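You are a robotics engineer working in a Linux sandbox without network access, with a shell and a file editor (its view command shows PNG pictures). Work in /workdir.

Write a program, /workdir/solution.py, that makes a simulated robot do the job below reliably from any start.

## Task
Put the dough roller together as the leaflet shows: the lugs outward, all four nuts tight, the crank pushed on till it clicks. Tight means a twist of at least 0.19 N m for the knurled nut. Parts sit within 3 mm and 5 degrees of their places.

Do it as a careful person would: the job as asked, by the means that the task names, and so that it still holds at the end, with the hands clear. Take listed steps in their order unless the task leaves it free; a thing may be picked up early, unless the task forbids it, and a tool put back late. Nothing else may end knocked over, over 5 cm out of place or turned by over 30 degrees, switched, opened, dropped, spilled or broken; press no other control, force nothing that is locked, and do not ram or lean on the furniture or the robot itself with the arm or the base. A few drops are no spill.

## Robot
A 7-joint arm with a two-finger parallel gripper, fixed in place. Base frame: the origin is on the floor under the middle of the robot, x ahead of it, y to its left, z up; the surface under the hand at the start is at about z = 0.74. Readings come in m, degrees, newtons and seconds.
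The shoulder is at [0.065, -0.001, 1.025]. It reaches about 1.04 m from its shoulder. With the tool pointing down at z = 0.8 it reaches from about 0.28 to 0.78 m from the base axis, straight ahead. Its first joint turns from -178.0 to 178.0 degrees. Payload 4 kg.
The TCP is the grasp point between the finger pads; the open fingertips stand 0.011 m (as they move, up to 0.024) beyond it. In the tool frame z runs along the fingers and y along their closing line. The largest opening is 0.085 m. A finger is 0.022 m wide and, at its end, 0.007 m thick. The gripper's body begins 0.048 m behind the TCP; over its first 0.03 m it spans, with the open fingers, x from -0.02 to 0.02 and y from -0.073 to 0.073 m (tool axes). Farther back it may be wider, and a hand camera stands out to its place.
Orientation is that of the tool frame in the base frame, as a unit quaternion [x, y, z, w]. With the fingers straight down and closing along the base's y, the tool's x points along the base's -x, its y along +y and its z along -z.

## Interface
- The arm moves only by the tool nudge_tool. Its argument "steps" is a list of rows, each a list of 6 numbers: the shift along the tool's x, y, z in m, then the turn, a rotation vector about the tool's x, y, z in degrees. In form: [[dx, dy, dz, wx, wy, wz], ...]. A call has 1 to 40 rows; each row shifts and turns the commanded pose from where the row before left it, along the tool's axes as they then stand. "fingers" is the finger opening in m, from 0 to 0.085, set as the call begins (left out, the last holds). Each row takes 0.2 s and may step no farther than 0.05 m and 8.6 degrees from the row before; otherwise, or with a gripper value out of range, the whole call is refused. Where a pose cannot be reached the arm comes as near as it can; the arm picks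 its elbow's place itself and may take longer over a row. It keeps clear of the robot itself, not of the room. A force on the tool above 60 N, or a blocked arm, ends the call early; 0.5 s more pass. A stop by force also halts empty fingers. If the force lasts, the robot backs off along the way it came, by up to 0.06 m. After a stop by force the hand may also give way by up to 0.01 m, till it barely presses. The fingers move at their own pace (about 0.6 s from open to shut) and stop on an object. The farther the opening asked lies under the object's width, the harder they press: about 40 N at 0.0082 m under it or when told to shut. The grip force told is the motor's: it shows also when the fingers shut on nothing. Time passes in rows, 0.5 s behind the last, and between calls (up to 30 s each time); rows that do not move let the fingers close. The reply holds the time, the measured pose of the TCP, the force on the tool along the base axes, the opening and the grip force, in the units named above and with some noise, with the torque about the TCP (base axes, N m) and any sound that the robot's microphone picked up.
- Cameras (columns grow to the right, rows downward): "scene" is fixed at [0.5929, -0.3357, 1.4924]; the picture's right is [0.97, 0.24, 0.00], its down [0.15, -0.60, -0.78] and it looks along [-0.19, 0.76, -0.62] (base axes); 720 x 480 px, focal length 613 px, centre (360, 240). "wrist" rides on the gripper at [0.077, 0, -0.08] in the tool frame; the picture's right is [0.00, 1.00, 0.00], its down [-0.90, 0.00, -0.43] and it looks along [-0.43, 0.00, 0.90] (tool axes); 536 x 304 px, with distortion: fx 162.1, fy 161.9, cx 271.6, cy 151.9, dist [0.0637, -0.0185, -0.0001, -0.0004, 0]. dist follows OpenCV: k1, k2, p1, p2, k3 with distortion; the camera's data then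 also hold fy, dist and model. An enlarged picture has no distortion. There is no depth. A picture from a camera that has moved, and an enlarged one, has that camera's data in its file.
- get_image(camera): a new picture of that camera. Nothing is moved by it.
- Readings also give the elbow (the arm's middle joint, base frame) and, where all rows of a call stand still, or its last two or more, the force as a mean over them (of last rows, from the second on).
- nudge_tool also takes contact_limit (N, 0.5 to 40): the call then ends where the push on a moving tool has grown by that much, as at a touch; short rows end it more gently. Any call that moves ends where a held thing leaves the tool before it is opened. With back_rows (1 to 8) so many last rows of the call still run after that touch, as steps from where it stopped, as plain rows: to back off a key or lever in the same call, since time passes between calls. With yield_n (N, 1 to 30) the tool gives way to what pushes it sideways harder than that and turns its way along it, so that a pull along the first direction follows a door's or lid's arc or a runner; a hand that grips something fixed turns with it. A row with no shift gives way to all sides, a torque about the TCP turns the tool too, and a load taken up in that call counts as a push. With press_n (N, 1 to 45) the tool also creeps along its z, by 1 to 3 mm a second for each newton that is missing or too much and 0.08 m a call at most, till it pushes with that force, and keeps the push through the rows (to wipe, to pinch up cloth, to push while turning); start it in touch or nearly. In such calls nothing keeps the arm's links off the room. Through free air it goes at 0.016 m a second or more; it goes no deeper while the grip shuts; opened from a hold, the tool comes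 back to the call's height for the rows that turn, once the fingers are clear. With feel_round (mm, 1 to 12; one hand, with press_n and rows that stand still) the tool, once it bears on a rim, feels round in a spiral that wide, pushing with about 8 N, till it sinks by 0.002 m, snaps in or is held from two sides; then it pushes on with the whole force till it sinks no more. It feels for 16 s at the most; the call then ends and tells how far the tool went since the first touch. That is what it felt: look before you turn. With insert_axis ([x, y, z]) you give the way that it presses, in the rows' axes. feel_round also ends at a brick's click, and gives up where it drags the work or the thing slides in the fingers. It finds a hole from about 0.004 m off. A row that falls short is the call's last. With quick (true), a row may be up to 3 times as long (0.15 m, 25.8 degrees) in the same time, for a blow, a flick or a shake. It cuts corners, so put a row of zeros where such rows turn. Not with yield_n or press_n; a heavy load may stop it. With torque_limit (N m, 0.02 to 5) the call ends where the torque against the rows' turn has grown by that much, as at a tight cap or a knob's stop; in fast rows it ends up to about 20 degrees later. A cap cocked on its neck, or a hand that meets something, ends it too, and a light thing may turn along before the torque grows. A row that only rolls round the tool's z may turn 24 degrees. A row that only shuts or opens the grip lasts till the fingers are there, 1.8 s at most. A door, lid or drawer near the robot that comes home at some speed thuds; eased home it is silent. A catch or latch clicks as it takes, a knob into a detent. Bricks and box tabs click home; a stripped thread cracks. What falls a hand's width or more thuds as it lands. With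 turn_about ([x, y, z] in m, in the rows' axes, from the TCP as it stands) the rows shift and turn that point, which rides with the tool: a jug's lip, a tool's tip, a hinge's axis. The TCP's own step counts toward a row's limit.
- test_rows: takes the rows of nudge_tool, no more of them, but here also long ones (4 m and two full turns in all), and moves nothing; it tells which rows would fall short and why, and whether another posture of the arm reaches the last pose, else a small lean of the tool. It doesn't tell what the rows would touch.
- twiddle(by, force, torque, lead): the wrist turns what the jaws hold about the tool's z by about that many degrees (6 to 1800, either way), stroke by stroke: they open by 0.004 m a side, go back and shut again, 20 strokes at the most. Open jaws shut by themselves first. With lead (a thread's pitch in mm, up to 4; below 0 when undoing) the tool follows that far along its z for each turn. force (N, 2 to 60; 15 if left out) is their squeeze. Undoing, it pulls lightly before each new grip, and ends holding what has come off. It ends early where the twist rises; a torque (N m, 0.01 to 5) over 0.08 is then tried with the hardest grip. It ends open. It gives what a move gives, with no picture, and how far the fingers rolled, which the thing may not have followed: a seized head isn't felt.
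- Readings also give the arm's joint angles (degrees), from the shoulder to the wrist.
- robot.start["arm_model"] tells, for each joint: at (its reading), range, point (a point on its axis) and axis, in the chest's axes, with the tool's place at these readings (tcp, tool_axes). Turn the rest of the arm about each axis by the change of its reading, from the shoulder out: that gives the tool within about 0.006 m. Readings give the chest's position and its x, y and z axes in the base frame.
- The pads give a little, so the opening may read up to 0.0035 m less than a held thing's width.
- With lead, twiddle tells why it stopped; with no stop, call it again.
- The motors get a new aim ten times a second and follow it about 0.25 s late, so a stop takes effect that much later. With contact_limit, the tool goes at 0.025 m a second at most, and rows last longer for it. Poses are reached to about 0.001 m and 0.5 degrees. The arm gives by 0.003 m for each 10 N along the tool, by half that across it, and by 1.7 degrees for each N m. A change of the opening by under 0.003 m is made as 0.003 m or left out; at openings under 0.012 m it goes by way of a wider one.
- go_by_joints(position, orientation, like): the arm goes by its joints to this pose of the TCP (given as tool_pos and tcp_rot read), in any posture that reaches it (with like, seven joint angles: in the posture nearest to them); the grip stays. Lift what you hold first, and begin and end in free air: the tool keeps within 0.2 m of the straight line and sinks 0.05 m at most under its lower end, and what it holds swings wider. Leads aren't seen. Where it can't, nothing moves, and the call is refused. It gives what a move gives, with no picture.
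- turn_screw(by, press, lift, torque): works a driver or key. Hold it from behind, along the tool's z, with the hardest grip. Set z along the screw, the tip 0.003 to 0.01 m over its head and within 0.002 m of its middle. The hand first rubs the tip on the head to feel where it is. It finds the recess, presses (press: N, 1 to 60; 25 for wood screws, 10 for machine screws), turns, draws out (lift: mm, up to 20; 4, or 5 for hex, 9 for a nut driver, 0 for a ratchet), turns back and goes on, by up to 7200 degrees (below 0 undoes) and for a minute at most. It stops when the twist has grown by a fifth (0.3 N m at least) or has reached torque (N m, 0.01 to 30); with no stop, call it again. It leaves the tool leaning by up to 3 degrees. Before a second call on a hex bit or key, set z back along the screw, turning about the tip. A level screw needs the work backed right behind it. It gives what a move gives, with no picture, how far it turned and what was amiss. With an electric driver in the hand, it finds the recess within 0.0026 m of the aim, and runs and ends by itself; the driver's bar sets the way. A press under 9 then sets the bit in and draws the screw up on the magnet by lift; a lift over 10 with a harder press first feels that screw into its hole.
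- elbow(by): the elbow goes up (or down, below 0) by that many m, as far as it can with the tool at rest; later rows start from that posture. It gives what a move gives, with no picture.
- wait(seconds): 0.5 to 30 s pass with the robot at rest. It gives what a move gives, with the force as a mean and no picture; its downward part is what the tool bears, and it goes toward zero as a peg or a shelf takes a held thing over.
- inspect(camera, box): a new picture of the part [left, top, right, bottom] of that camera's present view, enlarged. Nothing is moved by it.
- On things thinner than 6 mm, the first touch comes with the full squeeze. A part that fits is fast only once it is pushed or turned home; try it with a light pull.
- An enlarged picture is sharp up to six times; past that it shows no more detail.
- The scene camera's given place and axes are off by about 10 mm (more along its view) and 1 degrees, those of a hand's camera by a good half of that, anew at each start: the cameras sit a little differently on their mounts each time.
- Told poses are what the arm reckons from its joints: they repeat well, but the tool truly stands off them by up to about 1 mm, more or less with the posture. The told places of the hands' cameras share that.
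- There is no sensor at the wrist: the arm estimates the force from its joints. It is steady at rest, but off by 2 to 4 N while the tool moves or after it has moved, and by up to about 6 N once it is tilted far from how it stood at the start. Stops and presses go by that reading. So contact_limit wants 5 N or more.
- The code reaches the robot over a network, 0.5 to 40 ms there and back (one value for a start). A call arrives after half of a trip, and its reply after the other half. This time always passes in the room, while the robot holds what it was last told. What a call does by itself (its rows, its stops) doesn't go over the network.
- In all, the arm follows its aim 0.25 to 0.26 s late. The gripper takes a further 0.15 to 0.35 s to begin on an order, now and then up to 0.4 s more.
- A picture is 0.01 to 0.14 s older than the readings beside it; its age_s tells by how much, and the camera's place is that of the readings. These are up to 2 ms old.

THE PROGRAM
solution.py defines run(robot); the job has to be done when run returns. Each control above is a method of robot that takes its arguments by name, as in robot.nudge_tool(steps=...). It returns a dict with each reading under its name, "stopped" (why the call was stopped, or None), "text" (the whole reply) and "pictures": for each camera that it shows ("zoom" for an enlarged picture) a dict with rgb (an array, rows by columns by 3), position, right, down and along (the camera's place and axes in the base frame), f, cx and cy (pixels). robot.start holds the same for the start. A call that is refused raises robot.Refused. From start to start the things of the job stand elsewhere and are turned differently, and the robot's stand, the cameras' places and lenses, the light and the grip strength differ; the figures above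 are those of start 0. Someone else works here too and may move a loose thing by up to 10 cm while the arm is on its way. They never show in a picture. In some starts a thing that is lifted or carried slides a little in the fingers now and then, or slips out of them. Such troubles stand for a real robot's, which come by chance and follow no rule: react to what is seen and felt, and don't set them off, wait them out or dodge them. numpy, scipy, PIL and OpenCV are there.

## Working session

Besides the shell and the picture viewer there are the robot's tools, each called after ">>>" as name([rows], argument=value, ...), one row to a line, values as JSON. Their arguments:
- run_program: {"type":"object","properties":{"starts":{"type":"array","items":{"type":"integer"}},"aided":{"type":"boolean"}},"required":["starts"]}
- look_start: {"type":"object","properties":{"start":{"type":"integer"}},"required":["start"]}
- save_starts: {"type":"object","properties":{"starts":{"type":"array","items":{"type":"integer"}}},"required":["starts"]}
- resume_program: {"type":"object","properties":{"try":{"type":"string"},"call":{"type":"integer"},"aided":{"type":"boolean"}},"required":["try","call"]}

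Start 0 reads:
clock: 0.0
tool_pos: [0.1366, 0.439, 1.0716]
tcp_rot: [0.0, 1.0, 0.0, 0.0]
wrist_force: [0.0, 0.0, 0.0]
torque: [0.0, 0.0, 0.0]
opening: 0.0851
grip_force: 0.0
joint angles: [80.0, 18.6, 0.2, 79.2, -0.1, 82.2, 100.1]
elbow: [0.0881, 0.1308, 1.424]
chest position: [0.0001, 0.0, 1.0249]
chest axes: [[1.0, -0.0002, 0.0], [0.0002, 1.0, 0.0], [0.0, 0.0, 1.0]]
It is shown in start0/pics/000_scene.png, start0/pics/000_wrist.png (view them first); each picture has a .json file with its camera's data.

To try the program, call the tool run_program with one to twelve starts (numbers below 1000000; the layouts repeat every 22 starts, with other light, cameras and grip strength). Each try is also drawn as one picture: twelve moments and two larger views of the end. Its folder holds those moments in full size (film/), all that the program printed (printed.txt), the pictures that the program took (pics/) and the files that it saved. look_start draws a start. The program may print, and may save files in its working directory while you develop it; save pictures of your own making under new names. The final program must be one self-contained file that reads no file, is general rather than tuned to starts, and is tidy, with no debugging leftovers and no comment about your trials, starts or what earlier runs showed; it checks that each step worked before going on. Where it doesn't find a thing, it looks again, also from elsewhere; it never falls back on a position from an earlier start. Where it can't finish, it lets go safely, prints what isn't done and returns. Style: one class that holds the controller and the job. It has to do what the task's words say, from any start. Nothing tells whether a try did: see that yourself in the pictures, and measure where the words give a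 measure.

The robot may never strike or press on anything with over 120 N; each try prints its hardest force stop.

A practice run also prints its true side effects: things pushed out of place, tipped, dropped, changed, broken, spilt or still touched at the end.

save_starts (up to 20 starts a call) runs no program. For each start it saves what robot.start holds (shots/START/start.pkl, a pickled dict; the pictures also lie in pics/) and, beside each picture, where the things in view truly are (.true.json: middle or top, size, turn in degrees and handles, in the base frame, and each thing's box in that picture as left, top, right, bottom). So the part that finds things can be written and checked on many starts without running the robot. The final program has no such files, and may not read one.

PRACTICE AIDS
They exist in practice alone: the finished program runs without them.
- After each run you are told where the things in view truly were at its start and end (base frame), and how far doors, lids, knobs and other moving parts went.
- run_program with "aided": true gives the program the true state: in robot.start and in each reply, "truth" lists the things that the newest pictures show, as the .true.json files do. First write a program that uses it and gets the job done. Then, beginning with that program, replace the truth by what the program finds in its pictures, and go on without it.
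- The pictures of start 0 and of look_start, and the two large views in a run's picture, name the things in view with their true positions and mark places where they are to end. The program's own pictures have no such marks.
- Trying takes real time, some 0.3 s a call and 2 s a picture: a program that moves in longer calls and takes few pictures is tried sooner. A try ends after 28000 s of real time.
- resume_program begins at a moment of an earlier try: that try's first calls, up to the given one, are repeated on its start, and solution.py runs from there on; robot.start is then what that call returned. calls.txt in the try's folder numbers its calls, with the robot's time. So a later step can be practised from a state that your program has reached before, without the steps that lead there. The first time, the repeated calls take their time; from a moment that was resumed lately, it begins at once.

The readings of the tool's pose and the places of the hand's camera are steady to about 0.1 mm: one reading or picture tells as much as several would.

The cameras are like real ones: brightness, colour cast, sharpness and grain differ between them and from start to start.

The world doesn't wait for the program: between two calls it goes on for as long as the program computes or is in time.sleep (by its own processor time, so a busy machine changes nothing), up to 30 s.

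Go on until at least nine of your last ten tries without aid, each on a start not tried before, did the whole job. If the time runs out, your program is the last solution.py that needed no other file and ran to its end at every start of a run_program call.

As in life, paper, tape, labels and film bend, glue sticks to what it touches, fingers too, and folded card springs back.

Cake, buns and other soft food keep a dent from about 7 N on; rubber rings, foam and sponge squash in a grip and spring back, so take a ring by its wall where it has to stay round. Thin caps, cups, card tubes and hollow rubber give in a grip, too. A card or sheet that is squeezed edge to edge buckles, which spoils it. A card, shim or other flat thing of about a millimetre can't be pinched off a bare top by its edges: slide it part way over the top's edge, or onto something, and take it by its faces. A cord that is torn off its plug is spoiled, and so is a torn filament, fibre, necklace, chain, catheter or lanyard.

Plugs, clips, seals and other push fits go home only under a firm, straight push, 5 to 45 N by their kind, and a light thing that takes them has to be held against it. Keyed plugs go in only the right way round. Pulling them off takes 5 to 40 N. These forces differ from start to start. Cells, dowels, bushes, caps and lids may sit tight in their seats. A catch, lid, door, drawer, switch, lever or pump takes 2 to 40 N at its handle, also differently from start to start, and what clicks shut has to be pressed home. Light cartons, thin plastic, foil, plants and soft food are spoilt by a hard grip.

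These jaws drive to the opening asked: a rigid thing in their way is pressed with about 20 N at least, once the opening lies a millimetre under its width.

```bash
cd /workdir && ls -laR . | head -50 && cat start0/pics/*.json && nproc && free -g && python3 -c "import cv2, scipy, numpy; print(cv2.__version__, scipy.__version__, numpy.__version__)"
```

```text
.:
total 16
drwxr-xr-x  4 agent agent 4096 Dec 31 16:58 .
drwxr-xr-x 22 root  root  4096 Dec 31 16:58 ..
drwxr-xr-x  2 agent agent 4096 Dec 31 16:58 pics
drwxr-xr-x  3 agent agent 4096 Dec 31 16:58 start0

./pics:
total 8
drwxr-xr-x 2 agent agent 4096 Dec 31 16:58 .
drwxr-xr-x 4 agent agent 4096 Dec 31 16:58 ..

./start0:
total 12
drwxr-xr-x 3 agent agent 4096 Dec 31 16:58 .
drwxr-xr-x 4 agent agent 4096 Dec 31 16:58 ..
drwxr-xr-x 2 agent agent 4096 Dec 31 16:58 pics

./start0/pics:
total 736
drwxr-xr-x 2 agent agent   4096 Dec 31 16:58 .
drwxr-xr-x 3 agent agent   4096 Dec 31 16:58 ..
-rw-r--r-- 1 agent agent    196 Jan  1  1970 000_scene.json
-rw-r--r-- 1 agent agent 492019 Jan  1  1970 000_scene.png
-rw-r--r-- 1 agent agent    272 Jan  1  1970 000_wrist.json
-rw-r--r-- 1 agent agent 238152 Jan  1  1970 000_wrist.png
{"position": [0.5929, -0.3357, 1.4924], "right": [0.9706, 0.2408, 0.0], "down": [0.1493, -0.6018, -0.7846], "along": [-0.1889, 0.7615, -0.62], "f": 612.6, "cx": 360.0, "cy": 240.0, "age_s": 0.031}{"position": [0.0595, 0.439, 1.1515], "right": [-0.0004, 1.0, 0.0008], "down": [0.9027, -0.0, 0.4303], "along": [0.4303, 0.0008, -0.9027], "f": 162.1, "cx": 271.6, "cy": 151.9, "fy": 161.9, "dist": [0.0637, -0.0185, -0.0001, -0.0004, 0], "model": "radial", "age_s": 0.032}2
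               total        used        free      shared  buff/cache   available
Mem:               3           0           3           0           0           3
Swap:              0           0           0
4.12.0 1.16.1 2.3.5
```

View /workdir/start0/pics/000_scene.png

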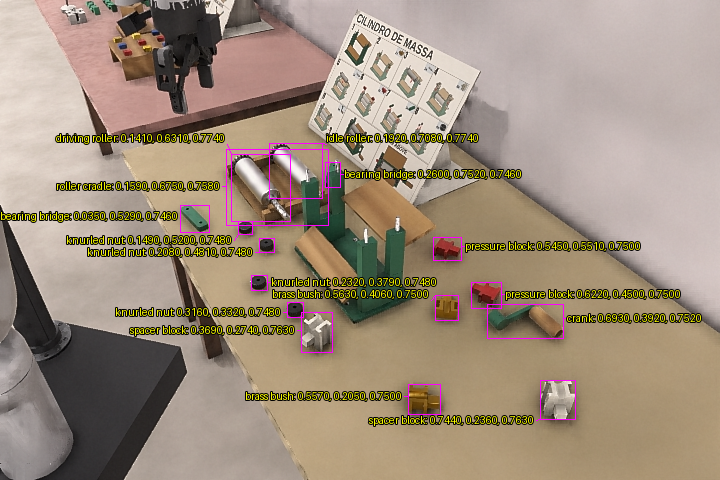

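View /workdir/start0/pics/000_wrist.png

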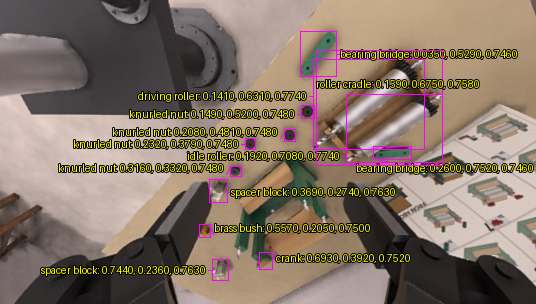

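>>> save_starts(starts=[0,1,2,3,4,5,6,7,8,9,10,11,12,13,14,15,16,17,18,19])

```text
shots/0: start.pkl, pics/000_scene.true.json, pics/000_wrist.true.json
shots/1: start.pkl, pics/000_scene.true.json, pics/000_wrist.true.json
shots/2: start.pkl, pics/000_scene.true.json, pics/000_wrist.true.json
shots/3: start.pkl, pics/000_scene.true.json, pics/000_wrist.true.json
shots/4: start.pkl, pics/000_scene.true.json, pics/000_wrist.true.json
shots/5: start.pkl, pics/000_scene.true.json, pics/000_wrist.true.json
shots/6: start.pkl, pics/000_scene.true.json, pics/000_wrist.true.json
shots/7: start.pkl, pics/000_scene.true.json, pics/000_wrist.true.json
shots/8: start.pkl, pics/000_scene.true.json, pics/000_wrist.true.json
shots/9: start.pkl, pics/000_scene.true.json, pics/000_wrist.true.json
shots/10: start.pkl, pics/000_scene.true.json, pics/000_wrist.true.json
shots/11: start.pkl, pics/000_scene.true.json, pics/000_wrist.true.json
shots/12: start.pkl, pics/000_scene.true.json, pics/000_wrist.true.json
shots/13: start.pkl, pics/000_scene.true.json, pics/000_wrist.true.json
shots/14: start.pkl, pics/000_scene.true.json, pics/000_wrist.true.json
shots/15: start.pkl, pics/000_scene.true.json, pics/000_wrist.true.json
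shots/16: start.pkl, pics/000_scene.true.json, pics/000_wrist.true.json
shots/17: start.pkl, pics/000_scene.true.json, pics/000_wrist.true.json
shots/18: start.pkl, pics/000_scene.true.json, pics/000_wrist.true.json
shots/19: start.pkl, pics/000_scene.true.json, pics/000_wrist.true.json
```

```bash
cd /workdir && cat > solution.py << 'EOF'
import numpy as np
from PIL import Image
def run(robot):
    print(robot.start.keys())
    for k,v in robot.start.items():
        if k!='pictures': print(k, v)
    print([m for m in dir(robot) if not m.startswith('_')])
    r=robot.inspect(camera='scene', box=[295,0,495,210])
    print(r.keys()); print(r['text'])
    for k,v in r['pictures'].items():
        print(k,{a:(b if a!='rgb' else b.shape) for a,b in v.items()})
    for box in ([320,20,410,100],[390,40,480,120],[305,65,395,145],[370,90,460,170],[340,130,440,200],[280,150,440,330],[215,135,335,225],[410,225,570,345],[390,370,460,425],[520,370,590,425],[280,300,350,360]):
        robot.inspect(camera='scene', box=box)
EOF
```

```text
(no output)
```

>>> run_program(starts=[0], aided=true)

```text
start 0: the program ran to its end; ended at 0 s after 12 calls; force stops 0; side effects: none; picture: runs/002_start0/film.png
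truly, at the start (base frame, m): brass bush middle [0.563, 0.406, 0.75], turned 95.0 degrees; brass bush middle [0.557, 0.205, 0.75], turned 8.0 degrees; spacer block middle [0.369, 0.274, 0.763], turned -120.0 degrees; spacer block middle [0.744, 0.236, 0.763], turned -78.0 degrees; pressure block middle [0.545, 0.551, 0.75], turned -15.0 degrees; pressure block middle [0.622, 0.45, 0.75], turned 163.0 degrees; driving roller middle [0.141, 0.631, 0.774], turned -135.0 degrees; idle roller middle [0.192, 0.708, 0.774], turned -135.0 degrees; bearing bridge middle [0.035, 0.529, 0.746], turned -127.0 degrees; bearing bridge middle [0.26, 0.752, 0.746], turned -173.0 degrees; knurled nut middle [0.232, 0.379, 0.748], turned 83.0 degrees; knurled nut middle [0.149, 0.52, 0.748], turned 146.0 degrees; knurled nut middle [0.316, 0.332, 0.748], turned 157.0 degrees; knurled nut middle [0.208, 0.481, 0.748], turned 118.0 degrees; crank middle [0.693, 0.392, 0.752], turned 45.0 degrees; roller cradle middle [0.159, 0.675, 0.758], turned -45.0 degrees
truly, at the end (base frame, m): brass bush middle [0.563, 0.406, 0.75], turned 95.0 degrees; brass bush middle [0.557, 0.205, 0.75], turned 8.0 degrees; spacer block middle [0.369, 0.274, 0.763], turned -120.0 degrees; spacer block middle [0.744, 0.236, 0.763], turned -78.0 degrees; pressure block middle [0.545, 0.551, 0.75], turned -15.0 degrees; pressure block middle [0.622, 0.45, 0.75], turned 163.0 degrees; driving roller middle [0.141, 0.631, 0.774], turned -135.0 degrees; idle roller middle [0.192, 0.708, 0.774], turned -135.0 degrees; bearing bridge middle [0.035, 0.529, 0.746], turned -127.0 degrees; bearing bridge middle [0.26, 0.752, 0.746], turned -173.0 degrees; knurled nut middle [0.232, 0.379, 0.748], turned 83.0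 degrees; knurled nut middle [0.149, 0.52, 0.748], turned 146.0 degrees; knurled nut middle [0.316, 0.332, 0.748], turned 157.0 degrees; knurled nut middle [0.208, 0.481, 0.748], turned 118.0 degrees; crank middle [0.693, 0.392, 0.752], turned 45.0 degrees; roller cradle middle [0.159, 0.675, 0.758], turned -45.0 degrees
.0, 'tilt': 90, 'foot_top_z': [0.747, 0.8]}, {'name': 'idle roller', 'centre': [0.192, 0.708, 0.774], 'size': [0.046, 0.046, 0.22], 'yaw': -135.0, 'tilt': 90, 'foot_top_z': [0.748, 0.8]}, {'name': 'bearing bridge', 'centre': [0.035, 0.529, 0.746], 'size': [0.022, 0.084, 0.012], 'yaw': -127.0, 'tilt': 0, 'foot_top_z': [0.74, 0.752]}, {'name': 'bearing bridge', 'centre': [0.26, 0.752, 0.746], 'size': [0.022, 0.084, 0.012], 'yaw': -173.0, 'tilt': 0, 'foot_top_z': [0.74, 0.752]}, {'name': 'knurled nut', 'centre': [0.232, 0.379, 0.748], 'size': [0.026, 0.026, 0.016], 'yaw': 83.0, 'tilt': 0, 'foot_top_z': [0.74, 0.756]}, {'name': 'knurled nut', 'centre': [0.149, 0.52, 0.748], 'size': [0.026, 0.026, 0.016], 'yaw': 146.0, 'tilt': 0, 'foot_top_z': [0.74, 0.756]}, {'name': 'knurled nut', 'centre': [0.316, 0.332, 0.748], 'size': [0.026, 0.026, 0.016], 'yaw': 157.0, 'tilt': 0, 'foot_top_z': [0.74, 0.756]}, {'name': 'knurled nut', 'centre': [0.208, 0.481, 0.748], 'size': [0.026, 0.026, 0.016], 'yaw': 118.0, 'tilt': 0, 'foot_top_z': [0.74, 0.756]}, {'name': 'crank', 'centre': [0.693, 0.392, 0.752], 'size': [0.09, 0.024, 0.087], 'yaw': 45.0, 'tilt': 90, 'foot_top_z': [0.74, 0.764]}, {'name': 'roller cradle', 'centre': [0.159, 0.675, 0.758], 'size': [0.208, 0.15, 0.037], 'yaw': -45.0, 'tilt': 0, 'foot_top_z': [0.74, 0.777]}]
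arm_model {'at': [80.05, 18.58, 0.17, 79.17, -0.07, 82.24, 100.13], 'range': [[-175.0, 175.0], [-126.0, 126.0], [-175.0, 175.0], [2.0, 145.0], [-175.0, 175.0], [-117.0, 117.0], [-175.0, 175.0]], 'point': [[0.06, 0.0, -0.1284], [0.0653, -0.0009, 0.0], [0.0832, 0.064, 0.1994], [0.0885, 0.1311, 0.3988], [0.1185, 0.3355, 0.3707], [0.1368, 0.4389, 0.3564], [0.1366, 0.439, 0.189]], 'axis': [[0.0, 0.0, 1.0], [-0.9849, 0.1729, 0.0], [-0.0551, -0.3138, -0.9479], [-0.9844, 0.1757, -0.001], [-0.1742, -0.9754, 0.1348], [-0.9844, 0.1759, 0.0003], [0.0003, -0.0003, 1.0]], 'slides': [False, False, False, False, False, False, False], 'tcp': [0.1365, 0.439, 0.0469], 'tool_axes': [[-1.0, 0.0, 0.0003], [0.0, 1.0, 0.0003], [-0.0003, 0.0003, -1.0]]}
['Refused', 'start']
dict_keys(['stopped', 'text', '2.29 times; it has an f, cx and cy of its own', 'truth', 'pictures'])
2.29 times; it has an f, cx and cy of its own
zoom {'position': array([ 0.5929, -0.3357,  1.4924]), 'right': array([0.9706, 0.2408, 0.    ]), 'down': array([ 0.1493, -0.6018, -0.7846]), 'along': array([-0.1889,  0.7615, -0.62  ]), 'f': 1400.3, 'cx': 280.0, 'cy': 548.6, 'age_s': 0.028, 'rgb': (480, 720, 3)}
```

```bash
cd /workdir && ls -R runs shots/0 && cat runs/002_start0/printed.txt | cut -c1-3000 | head -30; cat runs/002_start0/calls.txt; cat shots/0/pics/000_scene.true.json
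```

```text
runs:
002_start0

runs/002_start0:
calls.txt
film
film.png
pics
printed.txt
solution.py

runs/002_start0/film:
00_0s.png
01_0s.png
02_0s.png
03_0s.png
04_0s.png
05_0s.png
06_0s.png
07_0s.png
08_0s.png
09_0s.png
10_0s.png
11_0s.png

runs/002_start0/pics:
000_scene.json
000_scene.png
000_wrist.json
000_wrist.png
001_zoom.json
001_zoom.png
002_zoom.json
002_zoom.png
003_zoom.json
003_zoom.png
004_zoom.json
004_zoom.png
005_zoom.json
005_zoom.png
006_zoom.json
006_zoom.png
007_zoom.json
007_zoom.png
008_zoom.json
008_zoom.png
009_zoom.json
009_zoom.png
010_zoom.json
010_zoom.png
011_zoom.json
011_zoom.png
012_zoom.json
012_zoom.png

shots/0:
pics
start.pkl

shots/0/pics:
000_scene.json
000_scene.png
000_scene.true.json
000_wrist.json
000_wrist.png
000_wrist.true.json
dict_keys(['stopped', 'text', 'clock', 'tool_pos', 'tcp_rot', 'wrist_force', 'torque', 'opening', 'grip_force', 'joint angles', 'elbow', 'chest position', 'chest axes', 'truth', 'pictures', 'arm_model'])
stopped None
text clock: 0.0
tool_pos: [0.1366, 0.439, 1.0716]
tcp_rot: [0.0, 1.0, 0.0, 0.0]
wrist_force: [0.0, 0.0, 0.0]
torque: [0.0, 0.0, 0.0]
opening: 0.0851
grip_force: 0.0
joint angles: [80.0, 18.6, 0.2, 79.2, -0.1, 82.2, 100.1]
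elbow: [0.0881, 0.1308, 1.424]
chest position: [0.0001, 0.0, 1.0249]
chest axes: [[1.0, -0.0002, 0.0], [0.0002, 1.0, 0.0], [0.0, 0.0, 1.0]]
clock 0.0
tool_pos [0.1366, 0.439, 1.0716]
tcp_rot [0.0, 1.0, 0.0, 0.0]
wrist_force [0.0, 0.0, 0.0]
torque [0.0, 0.0, 0.0]
opening 0.0851
grip_force 0.0
joint angles [80.0, 18.6, 0.2, 79.2, -0.1, 82.2, 100.1]
elbow [0.0881, 0.1308, 1.424]
chest position [0.0001, 0.0, 1.0249]
chest axes [[1.0, -0.0002, 0.0], [0.0002, 1.0, 0.0], [0.0, 0.0, 1.0]]
truth [{'name': 'brass bush', 'centre': [0.563, 0.406, 0.75], 'size': [0.044, 0.036, 0.02], 'yaw': 95.0, 'tilt': 0, 'foot_top_z': [0.74, 0.76]}, {'name': 'brass bush', 'centre': [0.557, 0.205, 0.75], 'size': [0.044, 0.036, 0.02], 'yaw': 8.0, 'tilt': 0, 'foot_top_z': [0.74, 0.76]}, {'name': 'spacer block', 'centre': [0.369, 0.274, 0.763], 'size': [0.044, 0.036, 0.046], 'yaw': -120.0, 'tilt': 0, 'foot_top_z': [0.74, 0.786]}, {'name': 'spacer block', 'centre': [0.744, 0.236, 0.763], 'size': [0.044, 0.036, 0.046], 'yaw': -78.0, 'tilt': 0, 'foot_top_z': [0.74, 0.786]}, {'name': 'pressure block', 'centre': [0.545, 0.551, 0.75], 'size': [0.044, 0.036, 0.02], 'yaw': -15.0, 'tilt': 0, 'foot_top_z': [0.74, 0.76]}, {'name': 'pressure block', 'centre': [0.622, 0.45, 0.75], 'size': [0.044, 0.036, 0.02], 'yaw': 163.0, 'tilt': 0, 'foot_top_z': [0.74, 0.76]}, {'name': 'driving roller', 'centre': [0.141, 0.631, 0.774], 'size': [0.046, 0.046, 0.258], 'yaw': -135.0, 'tilt': 90, 'foot_top_z': [0.747, 0.8]}, {'name': 'idle roller', 'centre': [0.192, 0.708, 0.774], 'size': [0.046, 0.046, 0.22], 'yaw': -135.0, 'tilt': 90, 'foot_top_z': [0.748, 0.8]}, {'name': 'bearing bridge', 'centre': [0.035, 0.529, 0.746], 'size': [0.022, 0.084, 0.012], 'yaw': -127.0, 'tilt': 0, 'foot_top_z': [0.74, 0.752]}, {'name': 'bearing bridge',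 'centre': [0.26, 0.752, 0.746], 'size': [0.022, 0.084, 0.012], 'yaw': -173.0, 'tilt': 0, 'foot_top_z': [0.74, 0.752]}, {'name': 'knurled nut', 'centre': [0.232, 0.379, 0.748], 'size': [0.026, 0.026, 0.016], 'yaw': 83.0, 'tilt': 0, 'foot_top_z': [0.74, 0.756]}, {'name': 'knurled nut', 'centre': [0.149, 0.52, 0.748], 'size': [0.026, 0.026, 0.016], 'yaw': 146.0, 'tilt': 0, 'foot_top_z': [0.74, 0.756]}, {'name': 'knurled nut', 'centre': [0.316, 0.332, 0.748], 'size': [0.026, 0.026, 0.016], 'yaw': 157.0, 'tilt': 0, 'foot_top_z': [0.74, 0.756]}, {'name': 'knurled nut', 'centre': [0.208, 0.481, 0.748], 'size': [0.026, 0.026, 0.016], 'yaw': 118.0, 'tilt': 0, 'foot_top_z': [0.74, 0.756]}, {'name': 'crank', 'centre': [0.693, 0.392, 0.752], 'size': [0.09, 0.024, 0.087], 'yaw': 45.0, 'tilt': 90, 'foot_top_z': [0.74, 0.764]}, {'name': 'roller cradle', 'centre': [0.159, 0.675, 0.758], 'size': [0.208, 0.15, 0.037], 'yaw': -45.0, 'tilt': 0, 'foot_top_z': [0.74, 0.777]}]
arm_model {'at': [80.05, 18.58, 0.17, 79.17, -0.07, 82.24, 100.13], 'range': [[-175.0, 175.0], [-126.0, 126.0], [-175.0, 175.0], [2.0, 145.0], [-175.0, 175.0], [-117.0, 117.0], [-175.0, 175.0]], 'point': [[0.06, 0.0, -0.1284], [0.0653, -0.0009, 0.0], [0.0832, 0.064, 0.1994], [0.0885, 0.1311, 0.3988], [0.1185, 0.3355, 0.3707], [0.1368, 0.4389, 0.3564], [0.1366, 0.439, 0.189]], 'axis': [[0.0, 0.0, 1.0], [-0.9849, 0.1729, 0.0], [-0.0551, -0.3138, -0.9479], [-0.9844, 0.1757, -0.001], [-0.1742, -0.9754, 0.1348], [-0.9844, 0.1759, 0.0003], [0.0003, -0.0003, 1.0]], 'slides': [False, False, False, False, False, False, False], 'tcp': [0.1365, 0.439, 0.0469], 'tool_axes': [[-1.0, 0.0, 0.0003], [0.0, 1.0, 0.0003], [-0.0003, 0.0003, -1.0]]}
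['Refused', 'start']
dict_keys(['stopped', 'text', '2.29 times; it has an f, cx and cy of its own', 'truth', 'pictures'])
2.29 times; it has an f, cx and cy of its own
zoom {'position': array([ 0.5929, -0.3357,  1.4924]), 'right': array([0.9706, 0.2408, 0.    ]), 'down': array([ 0.1493, -0.6018, -0.7846]), 'along': array([-0.1889,  0.7615, -0.62  ]), 'f': 1400.3, 'cx': 280.0, 'cy': 548.6, 'age_s': 0.028, 'rgb': (480, 720, 3)}
1 0.0 s inspect
2 0.1 s inspect
3 0.1 s inspect
4 0.1 s inspect
5 0.1 s inspect
6 0.2 s inspect
7 0.2 s inspect
8 0.2 s inspect
9 0.2 s inspect
10 0.3 s inspect
11 0.3 s inspect
12 0.3 s inspect
{"time_s": 0.0, "things": [{"name": "brass bush", "centre": [0.563, 0.406, 0.75], "size": [0.044, 0.036, 0.02], "yaw": 95.0, "tilt": 0, "foot_top_z": [0.74, 0.76], "box": [435, 295, 458, 320]}, {"name": "brass bush", "centre": [0.557, 0.205, 0.75], "size": [0.044, 0.036, 0.02], "yaw": 8.0, "tilt": 0, "foot_top_z": [0.74, 0.76], "box": [408, 384, 440, 414]}, {"name": "spacer block", "centre": [0.369, 0.274, 0.763], "size": [0.044, 0.036, 0.046], "yaw": -120.0, "tilt": 0, "foot_top_z": [0.74, 0.786], "box": [301, 312, 332, 352]}, {"name": "spacer block", "centre": [0.744, 0.236, 0.763], "size": [0.044, 0.036, 0.046], "yaw": -78.0, "tilt": 0, "foot_top_z": [0.74, 0.786], "box": [540, 380, 575, 419]}, {"name": "pressure block", "centre": [0.545, 0.551, 0.75], "size": [0.044, 0.036, 0.02], "yaw": -15.0, "tilt": 0, "foot_top_z": [0.74, 0.76], "box": [433, 237, 461, 260]}, {"name": "pressure block", "centre": [0.622, 0.45, 0.75], "size": [0.044, 0.036, 0.02], "yaw": 163.0, "tilt": 0, "foot_top_z": [0.74, 0.76], "box": [471, 282, 501, 308]}, {"name": "driving roller", "centre": [0.141, 0.631, 0.774], "size": [0.046, 0.046, 0.258], "yaw": -135.0, "tilt": 90, "foot_top_z":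 [0.747, 0.8], "box": [231, 154, 290, 221]}, {"name": "idle roller", "centre": [0.192, 0.708, 0.774], "size": [0.046, 0.046, 0.22], "yaw": -135.0, "tilt": 90, "foot_top_z": [0.748, 0.8], "box": [269, 143, 322, 198]}, {"name": "bearing bridge", "centre": [0.035, 0.529, 0.746], "size": [0.022, 0.084, 0.012], "yaw": -127.0, "tilt": 0, "foot_top_z": [0.74, 0.752], "box": [180, 205, 209, 232]}, {"name": "bearing bridge", "centre": [0.26, 0.752, 0.746], "size": [0.022, 0.084, 0.012], "yaw": -173.0, "tilt": 0, "foot_top_z": [0.74, 0.752], "box": [325, 162, 340, 187]}, {"name": "knurled nut", "centre": [0.232, 0.379, 0.748], "size": [0.026, 0.026, 0.016], "yaw": 83.0, "tilt": 0, "foot_top_z": [0.74, 0.756], "box": [251, 275, 267, 290]}, {"name": "knurled nut", "centre": [0.149, 0.52, 0.748], "size": [0.026, 0.026, 0.016], "yaw": 146.0, "tilt": 0, "foot_top_z": [0.74, 0.756], "box": [238, 221, 252, 234]}, {"name": "knurled nut", "centre": [0.316, 0.332, 0.748], "size": [0.026, 0.026, 0.016], "yaw": 157.0, "tilt": 0, "foot_top_z": [0.74, 0.756], "box": [287, 302, 303, 317]}, {"name": "knurled nut", "centre": [0.208, 0.481, 0.748], "size": [0.026, 0.026, 0.016], "yaw": 118.0, "tilt": 0, "foot_top_z": [0.74, 0.756], "box": [259, 238, 274, 252]}, {"name": "crank", "centre": [0.693, 0.392, 0.752], "size": [0.09, 0.024, 0.087], "yaw": 45.0, "tilt": 90, "foot_top_z": [0.74, 0.764], "box": [487, 304, 563, 338]}, {"name": "roller cradle", "centre": [0.159, 0.675, 0.758], "size": [0.208, 0.15, 0.037], "yaw": -45.0, "tilt": 0, "foot_top_z": [0.74, 0.777], "box": [226, 149, 328, 225]}]}
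```

View /workdir/runs/002_start0/pics/001_zoom.png

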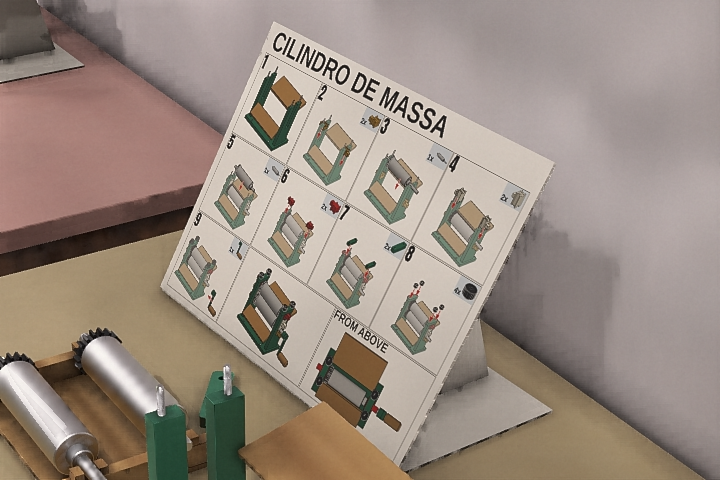

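View /workdir/runs/002_start0/pics/007_zoom.png

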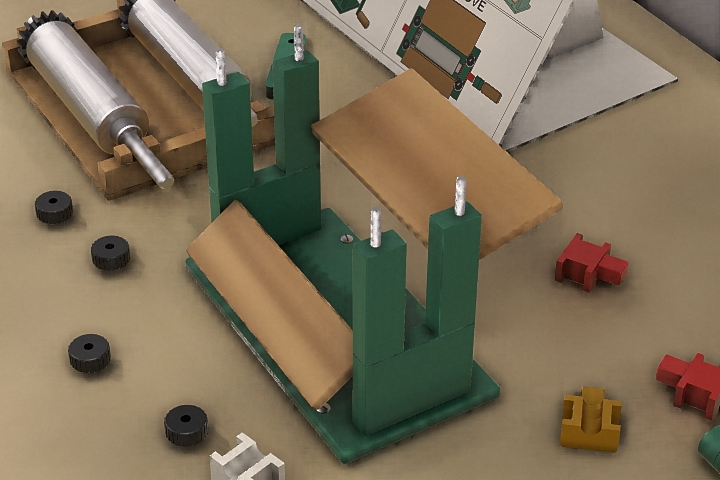

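View /workdir/runs/002_start0/pics/008_zoom.png

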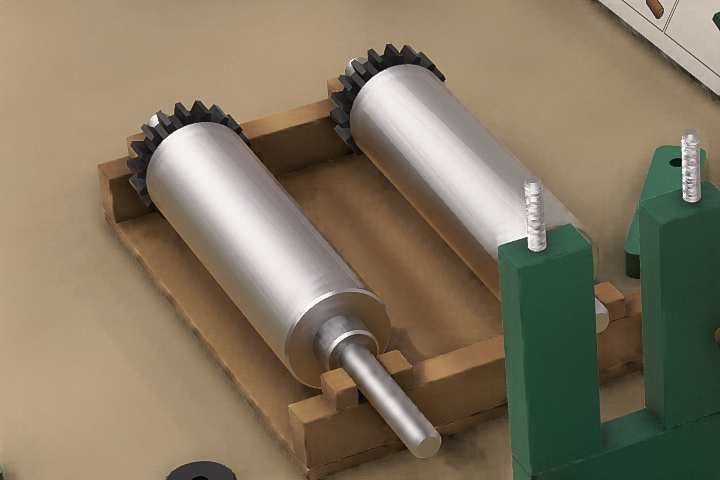

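View /workdir/runs/002_start0/pics/009_zoom.png

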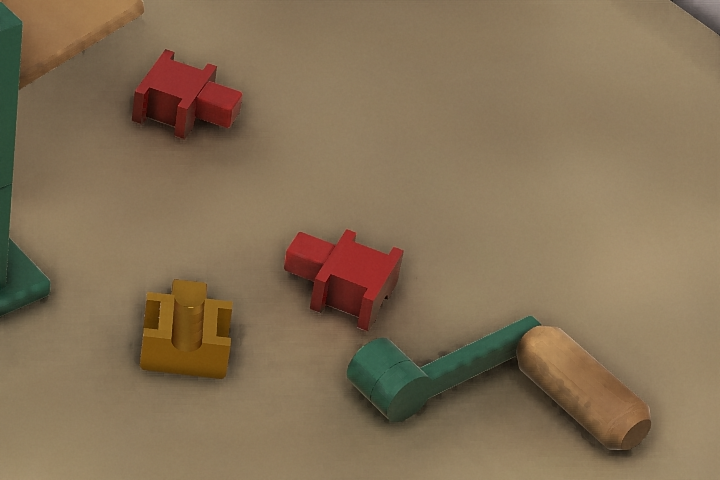

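View /workdir/runs/002_start0/pics/002_zoom.png

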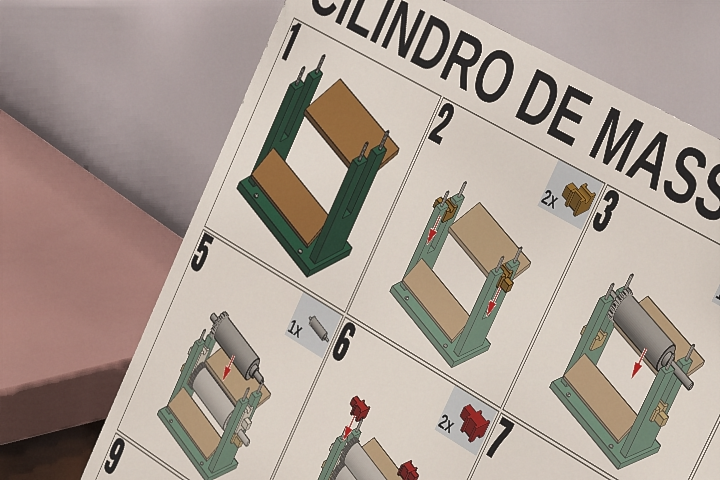

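View /workdir/runs/002_start0/pics/003_zoom.png

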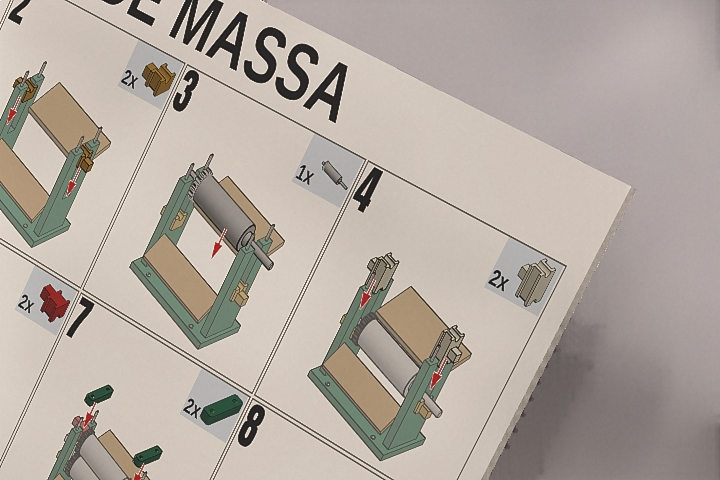

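View /workdir/runs/002_start0/pics/004_zoom.png

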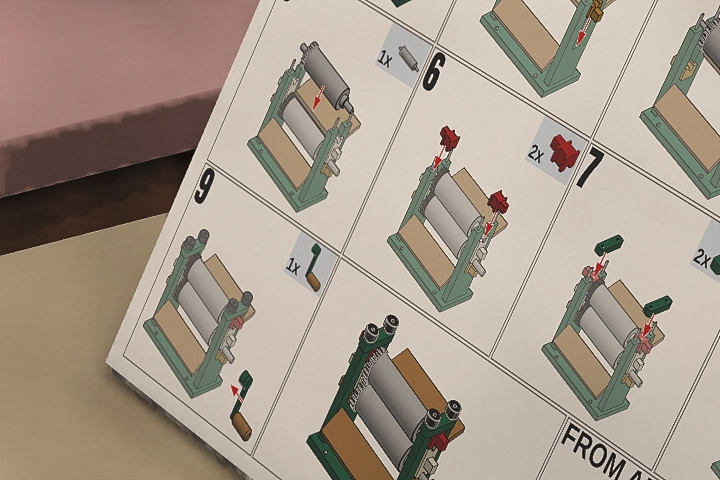

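View /workdir/runs/002_start0/pics/006_zoom.png

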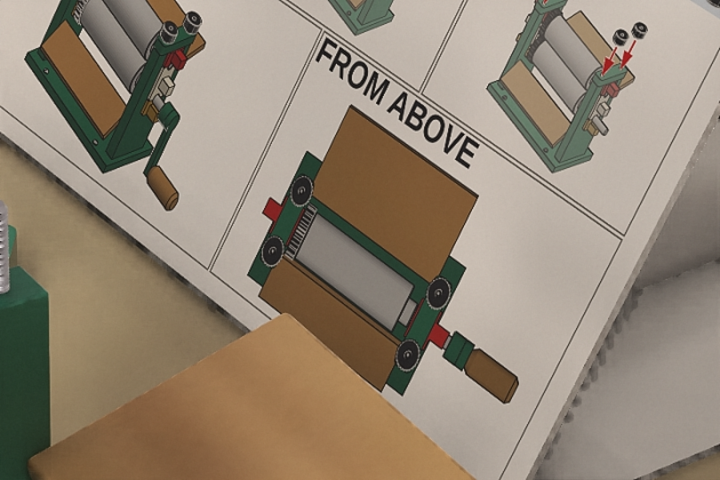

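```bash
cd /workdir && mkdir -p dev && python3 -c "
import pickle,numpy as np
from PIL import Image
ims=[]
for s in range(20):
    d=pickle.load(open(f'shots/{s}/start.pkl','rb'))
    ims.append(d['pictures']['scene']['rgb'])
    p=d['pictures']['scene']; w=d['pictures']['wrist']
    print(s,d['tool_pos'],d['tcp_rot'],d['joint angles'],d['chest position'],p['position'],p['f'],p['rgb'].shape,w['rgb'].shape,w['f'],w.get('dist'))
for k in range(0,20,6):
    sub=ims[k:k+6]
    while len(sub)<6: sub.append(np.zeros_like(ims[0]))
    Image.fromarray(np.vstack([np.hstack(sub[0:2]),np.hstack(sub[2:4]),np.hstack(sub[4:6])])).save(f'dev/m{k}.png')
"
```

```text
0 [0.1366, 0.439, 1.0716] [0.0, 1.0, 0.0, 0.0] [80.0, 18.6, 0.2, 79.2, -0.1, 82.2, 100.1] [0.0001, 0.0, 1.0249] [ 0.5929 -0.3357  1.4924] 612.6 (480, 720, 3) (304, 536, 3) 162.1 [ 0.0637 -0.0185 -0.0001 -0.0004  0.    ]
1 [0.4598, -0.0184, 1.1042] [0.001, 1.0, 0.0, 0.001] [-51.0, 34.7, -88.2, 80.8, 35.0, 96.4, 147.7] [-0.0001, 0.0002, 1.0249] [-0.5245  0.7022  1.5147] 613.7 (480, 720, 3) (304, 536, 3) 162.1 [ 0.0637 -0.0185 -0.0001 -0.0004  0.    ]
2 [0.3197, 0.2749, 1.141] [0.0, 1.0, 0.0, 0.0] [46.5, 8.7, 0.1, 79.5, 0.0, 91.7, 133.6] [0.0, -0.0001, 1.0247] [ 0.0469 -0.7241  1.8159] 659.4 (480, 720, 3) (304, 536, 3) 162.1 [ 0.0637 -0.0185 -0.0001 -0.0004  0.    ]
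3 [0.2308, 0.2966, 1.1531] [0.0, 1.0, -0.001, -0.001] [58.4, 4.0, -1.6, 82.7, 0.1, 93.4, 120.0] [0.0, -0.0001, 1.0248] [ 0.5073 -0.3218  1.4537] 520.9 (480, 720, 3) (304, 536, 3) 162.1 [ 0.0637 -0.0185 -0.0001 -0.0004  0.    ]
4 [0.0046, 0.42, 1.1131] [0.001, 1.0, 0.001, 0.0] [96.9, 15.0, -0.7, 76.5, 0.2, 88.4, 82.4] [0.0, 0.0001, 1.0248] [ 0.5799 -0.5949  1.8226] 659.4 (480, 720, 3) (304, 536, 3) 162.1 [ 0.0637 -0.0185 -0.0001 -0.0004  0.    ]
5 [0.3262, 0.3243, 1.0873] [0.0, 1.0, 0.0, -0.001] [46.9, 15.0, -4.7, 81.4, 1.2, 83.7, 128.4] [-0.0003, -0.0001, 1.0246] [ 0.2486 -0.4267  1.6862] 537.4 (480, 720, 3) (304, 536, 3) 162.1 [ 0.0637 -0.0185 -0.0001 -0.0004  0.    ]
6 [0.2231, -0.4017, 1.0928] [-0.001, 1.0, 0.001, -0.001] [-51.8, 17.0, 23.0, 78.6, -6.5, 85.8, -105.5] [-0.0001, -0.0, 1.0249] [-0.571  -0.6165  1.896 ] 659.4 (480, 720, 3) (304, 536, 3) 162.1 [ 0.0637 -0.0185 -0.0001 -0.0004  0.    ]
7 [0.4362, -0.1451, 1.1293] [0.0, 1.0, 0.0, 0.0] [1.7, 12.7, 30.5, 78.1, -6.4, 90.9, -151.9] [-0.0001, -0.0001, 1.0248] [-0.0452 -0.8538  1.5582] 485.2 (480, 720, 3) (304, 536, 3) 162.1 [ 0.0637 -0.0185 -0.0001 -0.0004  0.    ]
8 [0.4585, -0.0357, 1.1185] [0.0, 1.0, 0.0, 0.0] [48.6, 32.9, 96.1, 81.6, -33.3, 100.4, -138.1] [-0.0, -0.0, 1.0246] [-0.4977  0.6254  1.9425] 659.4 (480, 720, 3) (304, 536, 3) 162.1 [ 0.0637 -0.0185 -0.0001 -0.0004  0.    ]
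9 [0.3343, 0.1726, 1.1436] [0.0, 1.0, 0.0, 0.001] [21.1, 1.7, -11.3, 87.0, 0.4, 91.3, 147.6] [-0.0001, -0.0001, 1.0248] [0.017  0.7828 1.7452] 508.6 (480, 720, 3) (304, 536, 3) 162.1 [ 0.0637 -0.0185 -0.0001 -0.0004  0.    ]
10 [0.3882, -0.204, 1.1251] [0.001, 1.0, 0.0, 0.001] [-11.2, 9.9, 26.0, 81.8, -4.4, 89.2, -143.2] [0.0, 0.0, 1.0247] [ 0.173  -0.8937  1.6701] 508.6 (480, 720, 3) (304, 536, 3) 162.1 [ 0.0637 -0.0185 -0.0001 -0.0004  0.    ]
11 [0.224, 0.3023, 1.1174] [0.001, 1.0, 0.0, 0.0] [60.9, 4.1, -0.4, 89.1, 0.0, 86.8, 118.6] [-0.0001, 0.0, 1.0248] [ 0.519  -0.27    1.6753] 452.0 (480, 720, 3) (304, 536, 3) 162.1 [ 0.0637 -0.0185 -0.0001 -0.0004  0.    ]
12 [0.4536, 0.2585, 1.0746] [0.0, 1.0, 0.0, 0.0] [21.8, 23.3, -17.9, 73.0, 7.0, 84.8, 140.9] [0.0, -0.0, 1.0249] [-0.6931  0.4799  1.8038] 659.4 (480, 720, 3) (304, 536, 3) 162.1 [ 0.0637 -0.0185 -0.0001 -0.0004  0.    ]
13 [0.2861, 0.3165, 1.0751] [-0.001, 1.0, -0.001, 0.001] [53.2, 10.9, -1.5, 88.9, 0.4, 80.2, 125.4] [-0.0001, -0.0001, 1.025] [ 0.3249 -0.5898  1.6172] 493.3 (480, 720, 3) (304, 536, 3) 162.1 [ 0.0637 -0.0185 -0.0001 -0.0004  0.    ]
14 [0.4316, 0.1589, 1.0713] [0.001, 1.0, 0.0, 0.0] [-10.3, 18.3, -46.0, 85.8, 13.1, 81.5, 143.8] [-0.0001, 0.0, 1.0249] [ 0.9568 -0.7322  1.7848] 659.4 (480, 720, 3) (304, 536, 3) 162.1 [ 0.0637 -0.0185 -0.0001 -0.0004  0.    ]
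15 [0.3, 0.2925, 1.0812] [-0.002, 1.0, 0.0, -0.001] [51.1, 9.3, 0.8, 89.7, -0.2, 81.0, 129.9] [-0.0, 0.0001, 1.0248] [ 0.004  -0.4542  1.5886] 521.4 (480, 720, 3) (304, 536, 3) 162.1 [ 0.0637 -0.0185 -0.0001 -0.0004  0.    ]
16 [0.2586, -0.273, 1.1623] [-0.001, 1.0, 0.001, -0.001] [-54.1, 3.4, 0.1, 81.7, 0.1, 95.0, -125.8] [-0.0001, -0.0001, 1.0249] [0.9156 0.1232 1.9453] 659.4 (480, 720, 3) (304, 536, 3) 162.1 [ 0.0637 -0.0185 -0.0001 -0.0004  0.    ]
17 [0.4566, 0.0568, 1.1006] [0.001, 1.0, 0.001, 0.001] [-37.4, 24.9, -70.4, 81.5, 23.4, 89.6, 148.7] [0.0, 0.0, 1.025] [-0.3356  0.392   1.6539] 659.4 (480, 720, 3) (304, 536, 3) 162.1 [ 0.0637 -0.0185 -0.0001 -0.0004  0.    ]
18 [0.4056, 0.1323, 1.1422] [0.0, 1.0, 0.0, 0.0] [-18.6, 12.5, -50.5, 79.4, 9.6, 92.5, 149.1] [0.0, -0.0001, 1.0248] [0.1131 1.0222 1.6381] 637.1 (480, 720, 3) (304, 536, 3) 162.1 [ 0.0637 -0.0185 -0.0001 -0.0004  0.    ]
19 [0.27, 0.2619, 1.118] [0.0, 1.0, 0.0, 0.0] [50.5, 3.0, -0.6, 90.2, 0.0, 86.8, 128.9] [0.0001, 0.0001, 1.0247] [ 0.551  -0.4105  1.5203] 482.9 (480, 720, 3) (304, 536, 3) 162.1 [ 0.0637 -0.0185 -0.0001 -0.0004  0.    ]
```

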